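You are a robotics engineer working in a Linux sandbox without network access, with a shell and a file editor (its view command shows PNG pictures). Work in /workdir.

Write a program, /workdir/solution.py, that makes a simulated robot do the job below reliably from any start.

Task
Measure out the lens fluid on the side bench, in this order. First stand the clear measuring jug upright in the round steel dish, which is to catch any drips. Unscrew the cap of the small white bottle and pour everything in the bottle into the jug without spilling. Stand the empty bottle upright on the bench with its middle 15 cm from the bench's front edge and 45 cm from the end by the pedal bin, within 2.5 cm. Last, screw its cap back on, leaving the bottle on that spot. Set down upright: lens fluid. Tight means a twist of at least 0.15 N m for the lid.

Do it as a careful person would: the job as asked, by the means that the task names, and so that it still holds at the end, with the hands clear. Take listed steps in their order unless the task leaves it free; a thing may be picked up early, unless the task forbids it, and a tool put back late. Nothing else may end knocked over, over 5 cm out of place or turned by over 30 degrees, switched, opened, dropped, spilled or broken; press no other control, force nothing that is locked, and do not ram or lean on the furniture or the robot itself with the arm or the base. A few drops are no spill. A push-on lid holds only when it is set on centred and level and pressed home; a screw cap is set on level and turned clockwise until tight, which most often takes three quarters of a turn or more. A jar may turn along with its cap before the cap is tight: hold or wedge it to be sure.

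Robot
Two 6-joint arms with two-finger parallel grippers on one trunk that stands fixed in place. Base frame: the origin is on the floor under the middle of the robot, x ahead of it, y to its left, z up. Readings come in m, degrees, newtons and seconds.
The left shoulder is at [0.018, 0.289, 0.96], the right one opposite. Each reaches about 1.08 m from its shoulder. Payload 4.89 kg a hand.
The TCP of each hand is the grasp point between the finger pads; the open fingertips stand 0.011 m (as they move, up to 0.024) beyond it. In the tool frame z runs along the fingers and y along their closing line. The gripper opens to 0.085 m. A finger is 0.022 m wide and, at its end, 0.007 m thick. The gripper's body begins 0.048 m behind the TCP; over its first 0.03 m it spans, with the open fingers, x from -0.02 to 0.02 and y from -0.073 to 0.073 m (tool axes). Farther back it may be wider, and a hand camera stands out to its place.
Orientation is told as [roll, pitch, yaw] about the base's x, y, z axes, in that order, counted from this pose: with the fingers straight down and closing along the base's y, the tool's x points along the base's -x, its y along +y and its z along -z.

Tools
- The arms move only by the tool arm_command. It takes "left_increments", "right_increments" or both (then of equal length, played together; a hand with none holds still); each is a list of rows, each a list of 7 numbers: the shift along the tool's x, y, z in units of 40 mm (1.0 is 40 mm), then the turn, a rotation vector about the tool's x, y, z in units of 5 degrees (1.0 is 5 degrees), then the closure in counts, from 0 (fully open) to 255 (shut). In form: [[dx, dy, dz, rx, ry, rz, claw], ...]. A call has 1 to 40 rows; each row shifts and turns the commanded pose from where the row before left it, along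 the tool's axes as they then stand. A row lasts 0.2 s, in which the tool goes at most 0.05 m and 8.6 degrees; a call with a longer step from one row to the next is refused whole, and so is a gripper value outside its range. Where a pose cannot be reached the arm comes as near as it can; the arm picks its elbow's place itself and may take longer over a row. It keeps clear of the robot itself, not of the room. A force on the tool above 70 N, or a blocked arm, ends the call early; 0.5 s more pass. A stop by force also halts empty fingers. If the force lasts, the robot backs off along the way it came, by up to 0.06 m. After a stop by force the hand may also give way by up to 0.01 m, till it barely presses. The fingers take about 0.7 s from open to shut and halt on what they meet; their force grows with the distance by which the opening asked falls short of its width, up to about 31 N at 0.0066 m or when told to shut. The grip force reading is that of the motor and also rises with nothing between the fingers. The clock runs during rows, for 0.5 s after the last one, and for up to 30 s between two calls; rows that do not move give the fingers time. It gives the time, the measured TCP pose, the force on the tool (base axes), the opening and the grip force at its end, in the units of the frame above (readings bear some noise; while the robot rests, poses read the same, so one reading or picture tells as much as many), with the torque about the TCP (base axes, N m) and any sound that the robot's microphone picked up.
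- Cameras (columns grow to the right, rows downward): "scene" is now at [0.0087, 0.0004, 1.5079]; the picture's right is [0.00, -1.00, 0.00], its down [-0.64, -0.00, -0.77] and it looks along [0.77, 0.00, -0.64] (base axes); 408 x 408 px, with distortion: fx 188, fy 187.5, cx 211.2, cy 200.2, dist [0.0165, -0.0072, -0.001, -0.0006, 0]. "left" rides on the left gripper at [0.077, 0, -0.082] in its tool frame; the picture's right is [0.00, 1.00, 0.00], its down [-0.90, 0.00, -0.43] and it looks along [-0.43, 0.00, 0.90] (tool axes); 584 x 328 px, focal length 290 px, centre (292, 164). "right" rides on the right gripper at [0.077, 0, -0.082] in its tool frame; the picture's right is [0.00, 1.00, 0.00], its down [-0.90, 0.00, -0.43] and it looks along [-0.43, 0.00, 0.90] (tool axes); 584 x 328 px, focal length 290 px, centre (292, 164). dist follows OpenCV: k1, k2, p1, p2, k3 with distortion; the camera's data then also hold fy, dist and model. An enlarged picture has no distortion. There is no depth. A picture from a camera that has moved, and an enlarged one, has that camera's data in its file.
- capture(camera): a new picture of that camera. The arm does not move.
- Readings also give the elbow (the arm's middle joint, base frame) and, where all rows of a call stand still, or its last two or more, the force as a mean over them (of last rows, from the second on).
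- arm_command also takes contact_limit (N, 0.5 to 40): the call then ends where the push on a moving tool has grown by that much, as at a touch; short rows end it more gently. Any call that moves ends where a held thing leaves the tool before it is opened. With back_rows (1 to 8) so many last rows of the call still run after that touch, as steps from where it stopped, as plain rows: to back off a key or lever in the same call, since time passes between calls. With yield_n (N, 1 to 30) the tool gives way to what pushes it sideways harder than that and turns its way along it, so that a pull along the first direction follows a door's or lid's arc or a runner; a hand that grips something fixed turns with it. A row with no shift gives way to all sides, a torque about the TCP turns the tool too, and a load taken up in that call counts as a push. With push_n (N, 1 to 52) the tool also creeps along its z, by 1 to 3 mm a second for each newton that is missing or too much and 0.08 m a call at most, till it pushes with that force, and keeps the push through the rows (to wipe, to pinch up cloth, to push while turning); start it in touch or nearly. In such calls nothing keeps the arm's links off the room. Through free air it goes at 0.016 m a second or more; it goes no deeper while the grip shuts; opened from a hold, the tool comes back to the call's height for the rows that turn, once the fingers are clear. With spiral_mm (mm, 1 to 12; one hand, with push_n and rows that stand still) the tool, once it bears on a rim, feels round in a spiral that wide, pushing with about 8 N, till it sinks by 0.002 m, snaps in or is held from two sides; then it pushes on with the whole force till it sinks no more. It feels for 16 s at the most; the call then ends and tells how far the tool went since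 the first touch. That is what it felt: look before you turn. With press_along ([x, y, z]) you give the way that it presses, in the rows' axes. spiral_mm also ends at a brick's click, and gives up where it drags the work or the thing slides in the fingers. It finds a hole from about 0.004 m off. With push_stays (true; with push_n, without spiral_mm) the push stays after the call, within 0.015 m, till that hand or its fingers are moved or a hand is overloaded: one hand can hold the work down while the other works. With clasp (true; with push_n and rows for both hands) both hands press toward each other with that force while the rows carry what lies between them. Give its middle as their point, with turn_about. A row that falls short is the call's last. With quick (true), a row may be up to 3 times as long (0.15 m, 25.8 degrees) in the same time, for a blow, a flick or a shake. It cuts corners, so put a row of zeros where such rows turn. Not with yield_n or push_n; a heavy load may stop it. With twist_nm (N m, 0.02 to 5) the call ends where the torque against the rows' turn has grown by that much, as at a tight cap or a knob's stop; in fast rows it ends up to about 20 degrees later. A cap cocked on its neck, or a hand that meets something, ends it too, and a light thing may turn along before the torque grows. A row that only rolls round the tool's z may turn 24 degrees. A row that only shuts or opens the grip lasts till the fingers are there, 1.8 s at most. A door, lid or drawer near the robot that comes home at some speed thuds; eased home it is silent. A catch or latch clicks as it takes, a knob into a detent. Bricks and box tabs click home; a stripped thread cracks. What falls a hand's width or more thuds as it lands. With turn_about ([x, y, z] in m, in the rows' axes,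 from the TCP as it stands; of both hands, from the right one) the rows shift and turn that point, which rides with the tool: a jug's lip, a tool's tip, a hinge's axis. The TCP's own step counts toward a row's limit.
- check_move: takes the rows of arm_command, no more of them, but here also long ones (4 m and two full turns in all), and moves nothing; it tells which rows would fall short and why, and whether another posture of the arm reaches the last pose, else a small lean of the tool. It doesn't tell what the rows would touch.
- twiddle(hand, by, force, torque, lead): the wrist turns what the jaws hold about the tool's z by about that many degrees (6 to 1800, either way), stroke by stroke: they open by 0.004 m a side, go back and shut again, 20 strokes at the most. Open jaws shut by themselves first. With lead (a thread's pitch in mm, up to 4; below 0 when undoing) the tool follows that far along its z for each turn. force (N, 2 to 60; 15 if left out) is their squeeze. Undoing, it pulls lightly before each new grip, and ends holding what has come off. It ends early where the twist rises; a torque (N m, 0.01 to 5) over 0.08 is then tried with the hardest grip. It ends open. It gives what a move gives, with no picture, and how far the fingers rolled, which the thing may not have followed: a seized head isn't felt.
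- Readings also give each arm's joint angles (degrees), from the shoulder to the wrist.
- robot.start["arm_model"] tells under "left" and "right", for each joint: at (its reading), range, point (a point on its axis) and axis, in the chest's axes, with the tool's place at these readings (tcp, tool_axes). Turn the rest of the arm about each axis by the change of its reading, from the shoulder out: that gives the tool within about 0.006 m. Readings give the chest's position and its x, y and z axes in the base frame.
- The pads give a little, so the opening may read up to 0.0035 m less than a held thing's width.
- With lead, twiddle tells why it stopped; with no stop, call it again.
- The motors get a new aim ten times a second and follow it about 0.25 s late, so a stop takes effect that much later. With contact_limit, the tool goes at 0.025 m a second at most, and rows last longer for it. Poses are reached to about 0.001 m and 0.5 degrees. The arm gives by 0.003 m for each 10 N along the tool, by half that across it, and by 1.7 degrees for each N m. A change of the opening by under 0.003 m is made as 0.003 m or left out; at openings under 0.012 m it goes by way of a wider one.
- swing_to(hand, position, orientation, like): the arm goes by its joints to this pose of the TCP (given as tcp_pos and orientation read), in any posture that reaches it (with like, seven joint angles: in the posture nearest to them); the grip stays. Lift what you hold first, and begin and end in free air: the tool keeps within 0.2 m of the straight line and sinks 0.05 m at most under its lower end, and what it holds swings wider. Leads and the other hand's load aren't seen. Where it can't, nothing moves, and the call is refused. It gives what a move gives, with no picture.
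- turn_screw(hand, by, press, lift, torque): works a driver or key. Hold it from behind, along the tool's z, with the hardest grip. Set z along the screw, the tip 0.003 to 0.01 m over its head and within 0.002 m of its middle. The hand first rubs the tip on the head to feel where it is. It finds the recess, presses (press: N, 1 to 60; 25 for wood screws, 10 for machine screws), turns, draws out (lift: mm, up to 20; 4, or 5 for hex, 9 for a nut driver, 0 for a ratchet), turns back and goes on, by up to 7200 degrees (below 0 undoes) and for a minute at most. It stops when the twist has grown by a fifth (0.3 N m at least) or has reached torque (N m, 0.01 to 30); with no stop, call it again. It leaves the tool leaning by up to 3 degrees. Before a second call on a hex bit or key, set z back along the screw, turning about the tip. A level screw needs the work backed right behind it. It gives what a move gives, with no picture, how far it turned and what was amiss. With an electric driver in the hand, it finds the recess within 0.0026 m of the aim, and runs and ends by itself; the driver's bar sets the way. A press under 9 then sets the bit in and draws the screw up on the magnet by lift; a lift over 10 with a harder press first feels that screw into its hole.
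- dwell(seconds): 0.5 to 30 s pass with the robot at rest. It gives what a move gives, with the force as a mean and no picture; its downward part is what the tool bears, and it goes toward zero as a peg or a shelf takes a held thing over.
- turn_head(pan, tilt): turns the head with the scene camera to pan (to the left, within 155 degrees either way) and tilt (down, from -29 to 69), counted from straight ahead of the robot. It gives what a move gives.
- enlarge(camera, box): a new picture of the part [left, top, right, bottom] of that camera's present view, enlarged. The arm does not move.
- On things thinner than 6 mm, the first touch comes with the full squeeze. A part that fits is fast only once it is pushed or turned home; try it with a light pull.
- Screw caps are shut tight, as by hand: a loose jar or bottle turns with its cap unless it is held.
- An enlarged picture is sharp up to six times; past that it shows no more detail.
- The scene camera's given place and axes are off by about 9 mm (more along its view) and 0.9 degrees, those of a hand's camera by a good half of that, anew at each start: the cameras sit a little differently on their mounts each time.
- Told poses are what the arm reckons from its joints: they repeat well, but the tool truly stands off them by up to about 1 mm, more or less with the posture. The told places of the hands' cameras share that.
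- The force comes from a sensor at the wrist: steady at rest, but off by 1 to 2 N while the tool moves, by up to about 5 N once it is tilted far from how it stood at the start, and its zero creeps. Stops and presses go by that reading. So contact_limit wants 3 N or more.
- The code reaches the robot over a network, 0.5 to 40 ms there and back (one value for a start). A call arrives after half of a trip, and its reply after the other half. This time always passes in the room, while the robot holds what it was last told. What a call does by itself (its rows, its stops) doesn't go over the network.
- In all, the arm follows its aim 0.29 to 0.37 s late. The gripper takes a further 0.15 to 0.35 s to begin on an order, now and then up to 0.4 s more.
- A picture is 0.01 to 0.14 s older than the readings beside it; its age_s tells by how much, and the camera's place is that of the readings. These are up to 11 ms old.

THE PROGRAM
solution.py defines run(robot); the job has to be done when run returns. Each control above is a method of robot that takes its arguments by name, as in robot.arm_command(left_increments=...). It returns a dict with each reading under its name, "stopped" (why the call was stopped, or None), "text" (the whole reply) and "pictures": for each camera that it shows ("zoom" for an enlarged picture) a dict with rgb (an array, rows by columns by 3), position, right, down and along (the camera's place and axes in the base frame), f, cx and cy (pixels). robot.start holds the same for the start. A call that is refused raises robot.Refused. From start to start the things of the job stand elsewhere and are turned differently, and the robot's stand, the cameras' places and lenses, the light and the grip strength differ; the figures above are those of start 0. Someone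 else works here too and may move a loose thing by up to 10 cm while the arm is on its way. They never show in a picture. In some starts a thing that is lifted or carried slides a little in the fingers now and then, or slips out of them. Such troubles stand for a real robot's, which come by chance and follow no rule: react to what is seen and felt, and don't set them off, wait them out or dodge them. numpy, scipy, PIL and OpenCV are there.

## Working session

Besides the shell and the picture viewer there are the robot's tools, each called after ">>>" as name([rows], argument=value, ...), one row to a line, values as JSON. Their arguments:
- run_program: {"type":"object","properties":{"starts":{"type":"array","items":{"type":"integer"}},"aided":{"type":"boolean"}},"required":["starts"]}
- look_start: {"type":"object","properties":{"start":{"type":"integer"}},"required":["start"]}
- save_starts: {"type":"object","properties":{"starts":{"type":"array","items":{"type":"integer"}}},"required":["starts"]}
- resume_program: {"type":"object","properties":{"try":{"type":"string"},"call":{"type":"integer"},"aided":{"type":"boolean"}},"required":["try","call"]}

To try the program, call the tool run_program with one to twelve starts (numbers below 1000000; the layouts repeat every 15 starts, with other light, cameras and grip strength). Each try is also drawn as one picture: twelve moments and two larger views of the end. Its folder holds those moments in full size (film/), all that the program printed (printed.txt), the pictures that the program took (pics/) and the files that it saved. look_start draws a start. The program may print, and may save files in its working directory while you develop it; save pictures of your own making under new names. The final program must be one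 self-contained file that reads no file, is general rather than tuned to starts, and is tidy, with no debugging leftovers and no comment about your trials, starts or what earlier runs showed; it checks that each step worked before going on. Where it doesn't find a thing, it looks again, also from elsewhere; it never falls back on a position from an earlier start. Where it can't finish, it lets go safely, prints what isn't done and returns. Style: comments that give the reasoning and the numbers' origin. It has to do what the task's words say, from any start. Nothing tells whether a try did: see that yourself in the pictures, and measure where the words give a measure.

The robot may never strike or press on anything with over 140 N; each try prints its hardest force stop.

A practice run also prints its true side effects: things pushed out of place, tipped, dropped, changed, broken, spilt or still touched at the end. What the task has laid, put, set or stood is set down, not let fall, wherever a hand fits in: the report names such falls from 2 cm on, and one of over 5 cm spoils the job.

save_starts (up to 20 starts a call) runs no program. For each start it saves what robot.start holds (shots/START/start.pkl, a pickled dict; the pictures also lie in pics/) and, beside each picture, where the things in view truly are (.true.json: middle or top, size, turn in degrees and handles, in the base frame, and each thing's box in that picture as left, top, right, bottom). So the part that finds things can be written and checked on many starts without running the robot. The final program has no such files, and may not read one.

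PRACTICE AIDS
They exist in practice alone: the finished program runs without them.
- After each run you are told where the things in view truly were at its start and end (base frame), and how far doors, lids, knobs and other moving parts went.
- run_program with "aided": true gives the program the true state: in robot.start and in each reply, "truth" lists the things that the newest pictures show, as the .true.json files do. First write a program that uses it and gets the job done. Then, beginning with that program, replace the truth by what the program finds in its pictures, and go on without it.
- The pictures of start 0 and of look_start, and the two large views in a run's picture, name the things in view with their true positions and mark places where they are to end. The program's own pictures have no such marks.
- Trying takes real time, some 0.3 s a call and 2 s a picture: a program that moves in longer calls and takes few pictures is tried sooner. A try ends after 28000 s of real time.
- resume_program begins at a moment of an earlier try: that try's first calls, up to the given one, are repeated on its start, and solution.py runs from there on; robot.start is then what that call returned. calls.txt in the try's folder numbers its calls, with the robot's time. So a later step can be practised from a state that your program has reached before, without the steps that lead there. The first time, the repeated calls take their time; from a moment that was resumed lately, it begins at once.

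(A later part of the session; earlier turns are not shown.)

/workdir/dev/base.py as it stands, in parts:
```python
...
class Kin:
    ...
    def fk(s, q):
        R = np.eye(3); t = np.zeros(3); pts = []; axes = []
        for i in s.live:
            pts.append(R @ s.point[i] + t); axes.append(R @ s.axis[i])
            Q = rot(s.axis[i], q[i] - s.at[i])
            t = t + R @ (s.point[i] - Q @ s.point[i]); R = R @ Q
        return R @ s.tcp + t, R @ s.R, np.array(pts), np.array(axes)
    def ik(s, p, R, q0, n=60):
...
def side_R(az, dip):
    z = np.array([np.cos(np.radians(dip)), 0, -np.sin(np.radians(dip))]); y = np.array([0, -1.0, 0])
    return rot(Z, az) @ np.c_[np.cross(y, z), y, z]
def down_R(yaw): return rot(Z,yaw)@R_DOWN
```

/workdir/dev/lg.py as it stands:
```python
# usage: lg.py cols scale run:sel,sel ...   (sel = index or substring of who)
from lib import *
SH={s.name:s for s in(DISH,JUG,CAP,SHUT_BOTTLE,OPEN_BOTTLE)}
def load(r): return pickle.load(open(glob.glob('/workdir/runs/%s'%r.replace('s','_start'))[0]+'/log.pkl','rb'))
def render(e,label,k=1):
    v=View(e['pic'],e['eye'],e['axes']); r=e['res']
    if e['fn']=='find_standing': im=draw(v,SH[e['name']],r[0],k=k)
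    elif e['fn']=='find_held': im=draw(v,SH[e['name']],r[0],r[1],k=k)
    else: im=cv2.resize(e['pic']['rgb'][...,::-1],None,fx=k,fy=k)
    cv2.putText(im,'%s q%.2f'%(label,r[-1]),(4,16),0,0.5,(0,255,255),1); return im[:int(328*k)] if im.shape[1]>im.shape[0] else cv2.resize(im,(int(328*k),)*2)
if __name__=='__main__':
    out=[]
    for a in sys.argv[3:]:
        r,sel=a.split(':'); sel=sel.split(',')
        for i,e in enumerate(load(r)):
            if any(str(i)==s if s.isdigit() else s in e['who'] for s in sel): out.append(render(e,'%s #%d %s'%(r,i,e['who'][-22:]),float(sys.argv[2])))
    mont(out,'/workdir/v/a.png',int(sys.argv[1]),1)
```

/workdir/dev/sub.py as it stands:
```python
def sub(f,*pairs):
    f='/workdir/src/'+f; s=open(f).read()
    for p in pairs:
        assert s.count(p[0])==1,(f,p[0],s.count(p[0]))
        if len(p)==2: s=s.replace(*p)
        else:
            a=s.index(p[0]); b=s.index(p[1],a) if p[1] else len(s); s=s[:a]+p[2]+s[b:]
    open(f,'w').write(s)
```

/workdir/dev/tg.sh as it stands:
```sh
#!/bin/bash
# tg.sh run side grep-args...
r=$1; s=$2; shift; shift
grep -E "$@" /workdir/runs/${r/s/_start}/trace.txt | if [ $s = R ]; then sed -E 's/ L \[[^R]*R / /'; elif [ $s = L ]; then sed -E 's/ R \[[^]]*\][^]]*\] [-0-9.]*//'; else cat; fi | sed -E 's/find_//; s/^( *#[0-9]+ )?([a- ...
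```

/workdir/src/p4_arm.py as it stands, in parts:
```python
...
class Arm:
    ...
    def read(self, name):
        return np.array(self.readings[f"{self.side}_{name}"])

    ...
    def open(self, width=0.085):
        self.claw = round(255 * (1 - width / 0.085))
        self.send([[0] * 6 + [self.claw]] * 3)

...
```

View /workdir/v/a.png

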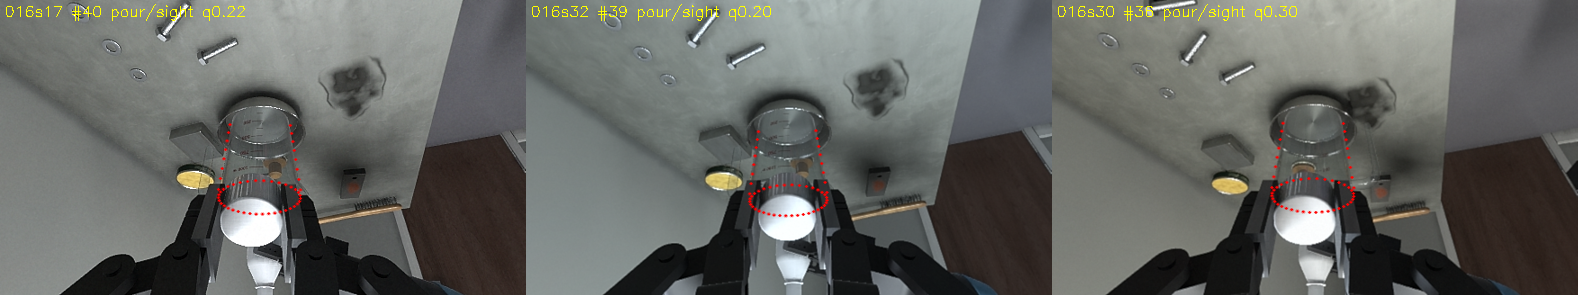

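```bash
cd /workdir
cd dev && cat > t13.py <<'E'
exec(open('base.py').read())
s=pickle.load(open('../shots/0/start.pkl','rb')); K={h:Kin(s,h) for h in('left','right')}
def ok(h,p,R,seed):
    q=K[h].ik(np.array(p),R,seed,150)
    return q if q is not None and (q>=K[h].range[:,0]-1e-6).all() and (q<=K[h].range[:,1]+1e-6).all() else None
def maxx(h,y,z,R,seed):
    best=None
    for x in np.arange(.6,1.15,.01):
        q=ok(h,[x,y,z],R,seed)
        if q is not None: best=x; seed=q
        elif best: break
    return best and round(best,2)
S=[15,20,0,110,30,-80,0]; D=[15,0,0,80,75,90,15]
for y in(.24,.1,0):
    print('right side y',y,[(az,dip,maxx('right',y,.895,side_R(az,dip),S)) for az in(-20,0,15,30) for dip in(15,25)])
for h,azs in(('right',(0,15)),('left',(-25,-15))): print(h,'pour',[(az,dip,maxx(h,-.04,1.08,side_R(az,dip),S)) for az in azs for dip in(5,15)])
for z in(.876,1.0,1.05,1.1): print('left down z',z,[(y,maxx('left',y,z,down_R(0),D)) for y in(-.1,-.05,0,.14,.24)])
for p in([.79,0,.895],[.69,0,.895],[.66,.04,.895]):
    for az in(-25,-15,15):
        q=ok('right',p,side_R(az,15),S); print(p,az,q.round(0),K['right'].fk(q)[2][2:].round(2).tolist())
E
python t13.py
```

```text
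right side y 0.24 [(-20, 15, None), (-20, 25, None), (0, 15, np.float64(0.72)), (0, 25, np.float64(0.65)), (15, 15, np.float64(0.8)), (15, 25, np.float64(0.75)), (30, 15, np.float64(0.84)), (30, 25, np.float64(0.79))]
right side y 0.1 [(-20, 15, np.float64(0.77)), (-20, 25, np.float64(0.72)), (0, 15, np.float64(0.89)), (0, 25, np.float64(0.84)), (15, 15, np.float64(0.93)), (15, 25, np.float64(0.89)), (30, 15, np.float64(0.94)), (30, 25, np.float64(0.9))]
right side y 0 [(-20, 15, np.float64(0.88)), (-20, 25, np.float64(0.84)), (0, 15, np.float64(0.96)), (0, 25, np.float64(0.92)), (15, 15, np.float64(0.99)), (15, 25, np.float64(0.95)), (30, 15, np.float64(0.99)), (30, 25, np.float64(0.96))]
right pour [(0, 5, np.float64(0.98)), (0, 15, np.float64(0.94)), (15, 5, np.float64(1.0)), (15, 15, np.float64(0.96))]
left pour [(-25, 5, np.float64(0.97)), (-25, 15, np.float64(0.93)), (-15, 5, np.float64(0.96)), (-15, 15, np.float64(0.92))]
left down z 0.876 [(-0.1, np.float64(0.8)), (-0.05, np.float64(0.84)), (0, np.float64(0.86)), (0.14, np.float64(0.92)), (0.24, np.float64(0.95))]
left down z 1.0 [(-0.1, np.float64(0.76)), (-0.05, np.float64(0.8)), (0, np.float64(0.82)), (0.14, np.float64(0.89)), (0.24, np.float64(0.91))]
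left down z 1.05 [(-0.1, np.float64(0.74)), (-0.05, np.float64(0.77)), (0, np.float64(0.8)), (0.14, np.float64(0.86)), (0.24, np.float64(0.89))]
left down z 1.1 [(-0.1, np.float64(0.71)), (-0.05, np.float64(0.74)), (0, np.float64(0.77)), (0.14, np.float64(0.84)), (0.24, np.float64(0.87))]
[0.79, 0, 0.895] -25 [  35.   65.    0.   38.  -14. -146.   24.] [[0.37, -0.2, 1.14], [0.69, 0.02, 1.05], [0.62, 0.13, 1.05], [0.67, 0.06, 0.93]]
[0.79, 0, 0.895] -15 [  33.   57.    0.   55.   -0. -135.   16.] [[0.36, -0.22, 1.19], [0.66, -0.03, 1.05], [0.6, 0.08, 1.05], [0.66, 0.04, 0.93]]
[0.79, 0, 0.895] 15 [ 23.  45.   0.  77.  17. -98.   2.] [[0.33, -0.3, 1.26], [0.64, -0.17, 1.05], [0.59, -0.05, 1.05], [0.66, -0.04, 0.93]]
[0.69, 0, 0.895] -25 [  40.   55.    0.   59.   -8. -151.   29.] [[0.32, -0.19, 1.2], [0.6, 0.03, 1.04], [0.52, 0.13, 1.04], [0.57, 0.06, 0.93]]
[0.69, 0, 0.895] -15 [  38.   48.    0.   72.    6. -140.   19.] [[0.31, -0.22, 1.25], [0.57, -0.02, 1.05], [0.5, 0.09, 1.05], [0.56, 0.04, 0.93]]
[0.69, 0, 0.895] 15 [  27.   36.    0.   94.   24. -102.    3.] [[0.28, -0.3, 1.3], [0.55, -0.16, 1.05], [0.49, -0.05, 1.05], [0.56, -0.04, 0.93]]
[0.66, 0.04, 0.895] -25 [  44.   58.    0.   53.  -15. -154.   34.] [[0.32, -0.16, 1.18], [0.58, 0.09, 1.04], [0.49, 0.18, 1.04], [0.54, 0.1, 0.93]]
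[0.66, 0.04, 0.895] -15 [  42.   50.    0.   68.    2. -144.   22.] [[0.3, -0.2, 1.23], [0.55, 0.04, 1.05], [0.47, 0.13, 1.05], [0.53, 0.08, 0.93]]
[0.66, 0.04, 0.895] 15 [  33.   37.    0.   92.   23. -107.    5.] [[0.27, -0.28, 1.3], [0.53, -0.11, 1.05], [0.46, -0.01, 1.05], [0.53, 0.0, 0.93]]
```

```bash
cd /workdir && cat mk.sh && wc -l src/*.py && cat src/p1_head.py src/p2_vision.py
```

```text
#!/bin/bash
cd /workdir; cat src/p*.py > solution.py; [ "$1" = dev ] && cat dev/hook.py >> solution.py; python -c "import ast;ast.parse(open('solution.py').read())"; wc -l solution.py
  100 src/p1_head.py
  121 src/p2_vision.py
  120 src/p3_shapes.py
  110 src/p4_arm.py
  411 src/p5_job.py
  862 total
"""Measure out the lens fluid: jug into the dish, uncap, pour, stand the bottle, cap it.

The right hand works from above (the jug by its rim, the cap); the left hand holds the
bottle from the side. Things are found by laying their known outlines over the edges in a
picture, first with the scene camera and then, closely, with the camera of the hand at work.
Lengths are in m, angles in degrees, forces in N; places are in the base frame.
"""
import itertools
import warnings

import cv2
import numpy as np
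from scipy.spatial.transform import Rotation

X, Y, Z = np.eye(3)

# The task's own figures.
SPOT_FROM_FRONT, SPOT_FROM_END, SPOT_TOLERANCE = 0.15, 0.45, 0.025
TIGHT_NM = 0.15

# Sizes of the furniture and the things (their outlines follow further down).
BENCH_Z, BENCH_LENGTH, BENCH_DEPTH = 0.85, 1.30, 0.46
JUG_SPOUT_R, JUG_HANDLE_R = 0.069, 0.10
DISH_FLOOR_H = 0.014
CAP_ON_H = 0.0945                 # the shut cap's lower edge over the bottle's foot
THREAD_PITCH = 0.0033

# How the left hand holds the bottle.
HEADING = -25                     # the way the left arm points when it reaches for mid bench
PICK_DIP = 25                     # keeps the hand's body 3 cm up, over things that lie about
WORK_DIP = 15                     # keeps its camera under the right hand's knuckles at the cap
GRIP = 0.045                      # the pads' height: on the straight wall, near the centre of mass
GRIP_SHORT = 0.004                # at the bottle's width the pads' middle is this far past the TCP

# The right hand's TCP over the cap's lower edge: the fingertips, 23.5 mm on, then just miss the collar.
CAP_GRIP = 0.0255
CAP_YAWS = HEADING - 55, HEADING + 55     # a stroke in which no knuckle swings past the left camera

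EYE_Z = BENCH_Z + 0.34            # a hand whose camera is this high is clear of all on the bench
OVER_JUG_Z = BENCH_Z + 0.20       # a TCP this high carries the cap 15 mm clear over the jug in the dish
TOUCH_N = 4                       # just over the force sensor's error in motion
STRAY = 0.13                      # how far to search round a thing's last place: 10 cm moved, 3 cm misjudged


class Trouble(Exception):
    """A step cannot be finished; the message says why."""


# ---------------------------------------------------------------- geometry

def unit(v):
    return v / np.linalg.norm(v, axis=-1, keepdims=True)


def level(heading):
    """The level unit vector(s) with this heading (0 is ahead, 90 is left)."""
    a = np.radians(heading)
    return np.stack([np.cos(a), np.sin(a), 0 * a], -1)


def heading_of(v):
    return float(np.degrees(np.arctan2(v[1], v[0])))


def wrap(angle):
    return (angle + 180) % 360 - 180


def apart(a, b):
    """Distance as seen from above."""
    return np.linalg.norm((np.asarray(a) - b)[..., :2], axis=-1)


def at_height(p, z):
    return np.array([p[0], p[1], z])


def turn(axis, angle):
    return Rotation.from_rotvec(unit(axis) * np.radians(angle)).as_matrix()


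def tilt_of(axis):
    return float(np.degrees(np.arccos(np.clip(axis[2], -1, 1))))


def righting(axis):
    """The smallest rotation that stands this axis upright."""
    return turn(np.cross(axis, Z) + 1e-12 * X, tilt_of(axis))


def from_above(yaw):
    """Tool axes (as columns) with the fingers down; the camera is then at heading yaw + 180."""
    return turn(Z, yaw) @ np.diag([-1.0, 1.0, -1.0])


def from_side(heading, dip):
    """Tool axes with the fingers along a heading, dipped below level, the camera on top."""
    return turn(Z, heading) @ turn(Y, dip) @ np.column_stack([Z, -Y, X])


# ---------------------------------------------------------------- pictures

class View:
    """A picture with its pinhole camera; axes holds right, down and along as columns."""

    def __init__(self, picture, eye=None, axes=None):
        self.picture = picture
        self.eye = np.array(picture["position"]) if eye is None else eye
        self.axes = np.column_stack([picture[k] for k in ("right", "down", "along")]) if axes is None else axes
        # In log brightness an edge has the same strength in any light; 16 tames the grain in the dark.
        self.tone = np.log(picture["rgb"].astype(np.float32) + 16)
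        self.fields = {}

    def project(self, points):
        d = (points - self.eye) @ self.axes
        centre = [self.picture["cx"], self.picture["cy"]]
        return (self.picture["f"] * d[..., :2] / np.maximum(d[..., 2:], 1e-3) + centre).astype(np.float32)

    def sample(self, image, points):
        """The image's values where an M x N array of points shows; 0 outside the picture."""
        return cv2.remap(image, np.clip(self.project(points), -9, 9999), None, cv2.INTER_LINEAR)

    def trace(self, kind):
        """Per pixel, how clearly (0..1) an "edge" or a thin bright "line" runs there, and which way.

        The way is coded as the doubled angle of the normal, so that both sides count alike.
        """
        tone = cv2.GaussianBlur(self.tone, (0, 0), 1.1)
        if kind == "edge":
            dv, du = np.gradient(tone, axis=(0, 1))
            way = ((du + 1j * dv) ** 2).mean(2)
            size = np.sqrt(abs(way))
        else:
            dv, du = np.gradient(tone.mean(2))
            (dvv, duv), duu = np.gradient(dv), np.gradient(du, axis=1)
            way = dvv - duu - 2j * duv
            size = np.maximum(np.minimum(abs(way), -1.5 * (duu + dvv)), 0)
        # Most pixels show no edge, so the median is the grain; 2.5 times that counts half.
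        grain = 2.5 * np.median(size[size > 0])
        # Only the crest of an edge counts in full, however strong the edge is.
        crest = size / (cv2.dilate(size, np.ones((3, 3))) + 1e-9)
        way = way / (abs(way) + 1e-12) * crest ** 2 * size ** 2 / (size ** 2 + grain ** 2)
        return np.dstack([way.real, way.imag]).astype(np.float32)

    def field(self, kind, blur):
        """The trace, smeared over so many pixels that a roughly placed outline still feels it."""
        if (kind, blur) not in self.fields:
            self.fields[kind, blur] = cv2.GaussianBlur(self.field(kind, 0), (0, 0), blur) if blur else self.trace(kind)
        return self.fields[kind, blur]

    def support(self, points, normals, kind, blur):
        """How well (0..1) the picture bears out each point of an outline.

        A normal is that of the plane through the eye which touches the outline at the point.
        """
        seen = self.sample(self.field(kind, blur), points)
        u, v = normals @ self.axes[:, 0], normals @ self.axes[:, 1]
        size = np.hypot(seen[..., 0], seen[..., 1]) + 1e-9
        agree = (seen[..., 0] * (u * u - v * v) + seen[..., 1] * 2 * u * v) / (size * (u * u + v * v + 1e-18))
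        return size * np.maximum(agree, 0) ** 4       # an edge 16 degrees askew counts half


def best_of(matches):
    """Of matches that each end in their score, the best."""
    return max(matches, key=lambda match: match[-1])


def climb(score, start, spread, blurs):
    """Raise score(candidates, blur) by drawing candidates round the best ones so far, coarse to fine."""
    random = np.random.default_rng(0)
    best, shape = np.array(start, float), np.diag(np.square(spread))
    for blur in blurs:
        for _ in range(5):
            drawn = random.multivariate_normal(best, shape, 60 * len(best))
            drawn[0] = best
            scores = score(drawn, blur)
            good = drawn[np.argsort(-scores)[:len(drawn) // 8]]
            best, shape = good[0], 0.85 * np.cov(good.T) + 0.15 * shape
    return best, float(scores.max())


def search(score, ranges, blurs, tries=8):
    """The best candidate and its score: a grid over the (low, high, step) ranges, then climbs from its peaks."""
    steps = np.array([step for _, _, step in ranges])
    grid = np.array(list(itertools.product(*[np.arange(low, high + step / 2, step) for low, high, step in ranges])))
    scores = np.concatenate([score(part, blurs[0]) for part in np.array_split(grid, len(grid) // 2000 + 1)])
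    found = []
    while len(found) < tries and scores.max() > -1:
        peak = grid[scores.argmax()]
        found.append(climb(score, peak, 0.6 * steps, blurs))
        scores[(abs(grid - peak) < 2.5 * steps).all(1)] = -1
    return best_of(found)


def find_mount(picture, width):
    """Where a hand camera truly sits in its tool's frame, from how it sees the open finger pads.

    The told mount is some 5 mm off each way, while the cap fits its neck only within 1 mm.
    Returns the eye, the camera's axes and the score.
    """
    told_eye = np.array([0.077, 0, -0.082])
    told_axes = np.array([[0, 1, 0], [-0.9028, 0, -0.4301], [-0.4301, 0, 0.9028]]).T
    view = View(picture, told_eye, told_axes)
    # The straight edges of a pad (22 mm wide, 7 thick, its tip 11 past the TCP, corners rounded):
    # their ends in mm (x, y from the pad's face, z) and how many points to try on each.
    edges = [((-6, 0, 11), (6, 0, 11), 8), ((-10.2, 0, 7), (-10.2, 0, -16), 10),
             ((10.2, 2.1, 8), (10.2, 2.1, -24), 8), ((10.2, 7.3, 8), (10.2, 7.3, -24), 10),
             ((10.2, 0.5, 9.3), (10.2, 6.5, 9.3), 8), ((10.2, 2.5, -25.6), (10.2, 6.5, -25.6), 5)]
    points = np.concatenate([np.linspace(a, b, n) for a, b, n in edges]) / 1000 + Y * width / 2
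    runs = np.concatenate([np.tile(np.subtract(b, a), (n, 1)) for a, b, n in edges])
    points, runs = np.r_[points, points * [1, -1, 1]], np.r_[runs, runs * [1, -1, 1]]

    def score(drawn, blur):
        back = Rotation.from_rotvec(-drawn[:, 3:] * told_axes[:, 2]).as_matrix().transpose(0, 2, 1)
        rays = (points - told_eye - drawn[:, None, :3]) @ back
        return view.support(told_eye + rays, np.cross(rays, runs @ back), "edge", blur).mean(1)

    best, quality = search(score, [(-0.02, 0.02, 0.002), (-0.012, 0.012, 0.0015), (-0.026, 0.026, 0.002), (0, 0, 0.015)], (2.5, 1, 0))
    return told_eye + best[:3], turn(told_axes[:, 2], np.degrees(best[3])) @ told_axes, quality
```

```bash
cd /workdir && cat src/p3_shapes.py src/p4_arm.py
```

```text
def find_corner(view, near, reach):
    """The bench top's front left corner, the bench's heading and the score.

    Seen from outside both edges, the top is lighter than the slab's sides next to it.
    """
    along, back = np.linspace(0.01, 0.50, 40)[:, None], np.linspace(0.01, 0.30, 40)[:, None]
    points, inward = np.r_[-Y * along, X * back], np.repeat([X, -Y], 40, 0)
    greys = {blur: cv2.GaussianBlur(view.tone.mean(2), (0, 0), blur) for blur in (2, 1)}

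    def score(drawn, blur):
        turns = Rotation.from_rotvec(np.radians(drawn[:, 2:]) * Z).as_matrix().transpose(0, 2, 1)
        corners = np.c_[drawn[:, :2], np.full(len(drawn), BENCH_Z)][:, None]
        top, side = (view.sample(greys[blur], corners + (points + inward * 0.002 * blur * way) @ turns)
                     for way in (1, -1))
        return (np.tanh((top - side) / 0.4) * (top * side > 0)).mean(1)

    best, quality = search(score, [(c - reach, c + reach, 0.008) for c in near[:2]] + [(-9, 9, 1.5)], (2, 1))
    return at_height(best, BENCH_Z), best[2], quality


class Shape:
    """The outline of a round thing, in mm.

    rings: (kind, radius, height, first, last), with the visible arc in degrees from the side
    that faces the eye. walls: profiles of (radius, height), which show as the two flanks.
    """

    def __init__(self, name, least, rings, walls):
        self.name, self.least, self.rings = name, least, rings
        self.height = max(ring[2] for ring in rings) / 1000
        self.radius = max(ring[1] for ring in rings) / 1000
        self.flanks = []
        for wall in walls:
            radii, heights = np.transpose(wall) / 1000
            h = np.linspace(heights[0], heights[-1], 6 * len(wall) - 4)
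            r = np.interp(h, heights, radii)
            self.flanks.append((r, h, np.gradient(r, h)))

    def outline(self, eye, feet, axes):
        """The parts (kind, points, normals) of the outline for N places of the foot and N axes."""
        feet, axes = feet[:, None], axes[:, None]
        above = ((eye - feet) * axes).sum(-1)
        facing = eye - feet - above[..., None] * axes
        away, facing = np.linalg.norm(facing, axis=-1), unit(facing)
        across = np.cross(axes, facing)

        def outward(angles):
            return np.cos(angles)[..., None] * facing + np.sin(angles)[..., None] * across

        for kind, r, h, first, last in self.rings:
            angles = np.radians(np.arange(first + 5, last, 10))
            points = feet + (h * axes + r * outward(angles)) / 1000
            yield kind, points, np.cross(points - eye, outward(angles + np.pi / 2))
        for (r, h, slope), side in itertools.product(self.flanks, (1, -1)):
            grazing = (r + slope * (above - h)) / away  # the cosine of the angle at which a ray touches the wall
            out = outward(side * np.arccos(np.clip(grazing, -1, 1)))
            normals = (out - slope[:, None] * axes) * (abs(grazing) < 1)[..., None]
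            yield "edge", feet + h[:, None] * axes + r[:, None] * out, normals

    def score(self, view, feet, axes, blur):
        """The share (0..1) of the outline's length in the picture that the picture bears out."""
        borne, whole = 0, 1e-9
        for kind, points, normals in self.outline(view.eye, feet, axes):
            lengths = np.linalg.norm(np.gradient(unit(points - view.eye), axis=1), axis=-1) * normals.any(-1)
            borne = borne + (lengths * view.support(points, normals, kind, blur)).sum(1)
            whole = whole + lengths.sum(1)
        return borne / whole


DISH = Shape("dish", 0.27, [("edge", 73, 42, -180, 180), ("edge", 62, 13, 90, 270)], [])
JUG = Shape("jug", 0.26, [("line", 58.5, 145, -180, 180)], [[(52, 15), (59.4, 135)]])
CAP = Shape("cap", 0.3, [("edge", 13.5, 19, -180, 180), ("edge", 14, 0, -70, 70)], [[(14, 1), (14, 17)]])
BOTTLE_BODY = [(27, 30), (27, 57), (24.7, 63.5), (16, 79)]
SHUT_BOTTLE = Shape("bottle", 0.33, [("edge", 13.5, 113, -180, 180), ("edge", 13.8, 94.2, -70, 70)],
                    [BOTTLE_BODY, [(14, 96), (14, 112)]])
OPEN_BOTTLE = Shape("open bottle", 0.33, [("edge", 9.5, 109.7, -180, 180), ("edge", 13.7, 90.7, -110, 110)],
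                    [BOTTLE_BODY, [(11, 95), (11, 108)]])


def find_standing(view, shape, near, reach):
    """The foot of a thing that stands upright at near's height, within reach of it, and the score."""
    def score(drawn, blur):
        feet = near + drawn[:, :2] @ [X, Y]
        # The camera's own error can make the thing look up to 3 % nearer or farther than it is.
        farther = 0.03 * np.tanh(drawn[:, 2:]) * (feet + Z * shape.height - view.eye)
        # Chance matches are rarer in a small patch, so a match right at the expected place counts more.
        expected = 1 + 0.3 * (apart(feet, near) < 0.015)
        return shape.score(view, feet + farther, Z[None], blur) * expected

    # The grid's step is what 3.5 pixels span at the thing: within the pull of the coarsest blur.
    step = max(3.5 * np.linalg.norm(near + Z * shape.height - view.eye) / view.picture["f"], reach / 50)
    best, quality = search(score, [(-reach, reach, step)] * 2 + [(0, 0, 0.7)], (2, 0))
    return near + best[:2] @ [X, Y], quality


def find_held(view, shape, foot, axis, tool_axes, reach):
    """The foot and axis of a thing between the pads, where it can only slide and pivot, and the score."""
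    def placed(drawn):
        axes = Rotation.from_rotvec(np.radians(drawn[:, 3:]) * tool_axes[:, 1]).apply(axis)
        return foot + shape.height * (axis - axes) + drawn[:, :3] @ tool_axes.T, axes

    ranges = [(-reach, reach, 0.002), (0, 0, 0.001), (-reach, reach, 0.002), (-15, 15, 5)]
    best, quality = search(lambda drawn, blur: shape.score(view, *placed(drawn), blur), ranges, (3, 1.5, 0))
    feet, axes = placed(best[None])
    return feet[0], axes[0], quality


def find_spout(view, foot):
    """The heading of the jug's spout: where the rim leaves its circle in a bulge about 14 degrees to each side."""
    headings, offsets = np.arange(0.0, 360, 2)[:, None], np.arange(-18.0, 19, 2)
    bulge = (JUG_SPOUT_R - JUG.radius) * np.exp(-(offsets / 14) ** 2)

    def score(radii):
        points = foot + Z * JUG.height + radii[:, None] * level(headings + offsets)
        return view.support(points, np.cross(points - view.eye, np.gradient(points, axis=1)), "line", 1.5).mean(1)

    scores = score(JUG.radius + bulge) - score(JUG.radius + 0 * bulge)
    return float(headings[scores.argmax(), 0]), float(scores.max())


# ---------------------------------------------------------------- arms

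class Arm:
    """One arm with its gripper and camera. readings, shared by both arms, holds the newest replies."""

    def __init__(self, robot, readings, side):
        self.robot, self.readings, self.side = robot, readings, side
        self.claw = 0
        self.mount = None

    def read(self, name):
        return np.array(self.readings[f"{self.side}_{name}"])

    @property
    def pos(self):
        return self.read("tcp_pos")

    @property
    def axes(self):
        return Rotation.from_euler("xyz", self.read("orientation"), degrees=True).as_matrix() @ from_above(0)

    @property
    def holding(self):
        """Told to shut, yet kept apart: the thinnest thing here, the jug's wall, reads 3 mm."""
        return self.claw == 255 and self.read("width") > 0.0015

    def rows(self, poses, step, swing):
        """Rows that go straight from pose to pose, by at most step and swing in each."""
        pos, axes, rows = self.pos, self.axes, []
        for next_pos, next_axes in poses:
            twist = Rotation.from_matrix(axes.T @ next_axes).as_rotvec(degrees=True)
            count = int(max(np.linalg.norm(next_pos - pos) / step, np.linalg.norm(twist) / swing)) + 1
            for i in range(count):
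                now = axes @ Rotation.from_rotvec(twist * i / count, degrees=True).as_matrix()
                rows.append(np.r_[(next_pos - pos) @ now / 0.04 / count, twist / 5 / count, self.claw].tolist())
            pos, axes = next_pos, next_axes
        return rows

    def send(self, rows, **options):
        """Play the rows, 40 to a call. Returns why they were stopped, or None."""
        for i in range(0, len(rows), 40):
            self.readings.update(self.robot.arm_command(**{self.side + "_increments": rows[i:i + 40]}, **options))
            if self.readings["stopped"]:
                break
        return self.readings["stopped"]

    def reaches(self, poses):
        reply = self.robot.check_move(**{self.side + "_increments": self.rows(poses, 0.2, 45)})
        return "fall short" not in reply["text"]

    def follow(self, poses, step=0.03, swing=7, **options):
        """Go through the poses. Returns whether a limit given in the options ended the move."""
        # Asked for too much, the arm would go somewhere near instead, and knock things over there.
        if not self.reaches(poses):
            raise Trouble(f"the {self.side} hand cannot reach {poses[-1][0].round(2)}")
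        stopped = self.send(self.rows(poses, step, swing), **options)
        if stopped and not options:
            raise Trouble(stopped)
        return bool(stopped)

    def move(self, pos, axes=None, **how):
        return self.follow([(pos, self.axes if axes is None else axes)], **how)

    def feel(self, pos, axes=None):
        """Move slowly and stop at a touch. Returns whether there was one."""
        return self.move(pos, axes, step=0.004, contact_limit=TOUCH_N)

    def open(self, width=0.085):
        self.claw = round(255 * (1 - width / 0.085))
        self.send([[0] * 6 + [self.claw]] * 3)

    def shut_on(self, name, least, most):
        """Shut the fingers, and check by their opening that they have the named thing."""
        self.open(0)
        if not least < self.read("width") < most:
            self.open(min(most + 0.025, 0.085))
            raise Trouble(f"the {self.side} hand did not get hold of the {name}")

    def rest(self, seconds=0.5):
        """Let the arm settle. Returns the mean force on the tool."""
        self.readings.update(self.robot.dwell(seconds=seconds))
        return self.read("mean force")

    def look(self):
        self.rest()
        picture = self.robot.capture(camera=self.side)["pictures"][self.side]
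        return View(picture, self.pos + self.axes @ self.mount[0], self.axes @ self.mount[1])

    def rise(self):
        """Draw the fingers back from what they stand round, and go up to where the way is free."""
        if self.pos[2] < OVER_JUG_Z - 0.01:
            back = self.pos - 0.07 * at_height(self.axes[:, 2], 0)
            self.follow([(back + 0.02 * Z, self.axes), (at_height(back, OVER_JUG_Z), self.axes)], step=0.02)

    def viewpoint(self, target, axes):
        """The pose with these axes in which the camera, at EYE_Z, looks straight at the target."""
        along = axes @ self.mount[1][:, 2]
        return target + along * (EYE_Z - target[2]) / along[2] - axes @ self.mount[0], axes

    def calibrate(self):
        """Find the camera's mount; if the pads don't stand out, bring other ground behind them."""
        for _ in range(3):
            picture = self.robot.capture(camera=self.side)["pictures"][self.side]
            *self.mount, quality = find_mount(picture, self.read("width"))
            if quality > 0.35:
                return
            self.move(self.pos + 0.05 * X)
        raise Trouble(f"the {self.side} camera does not show its fingers")
```

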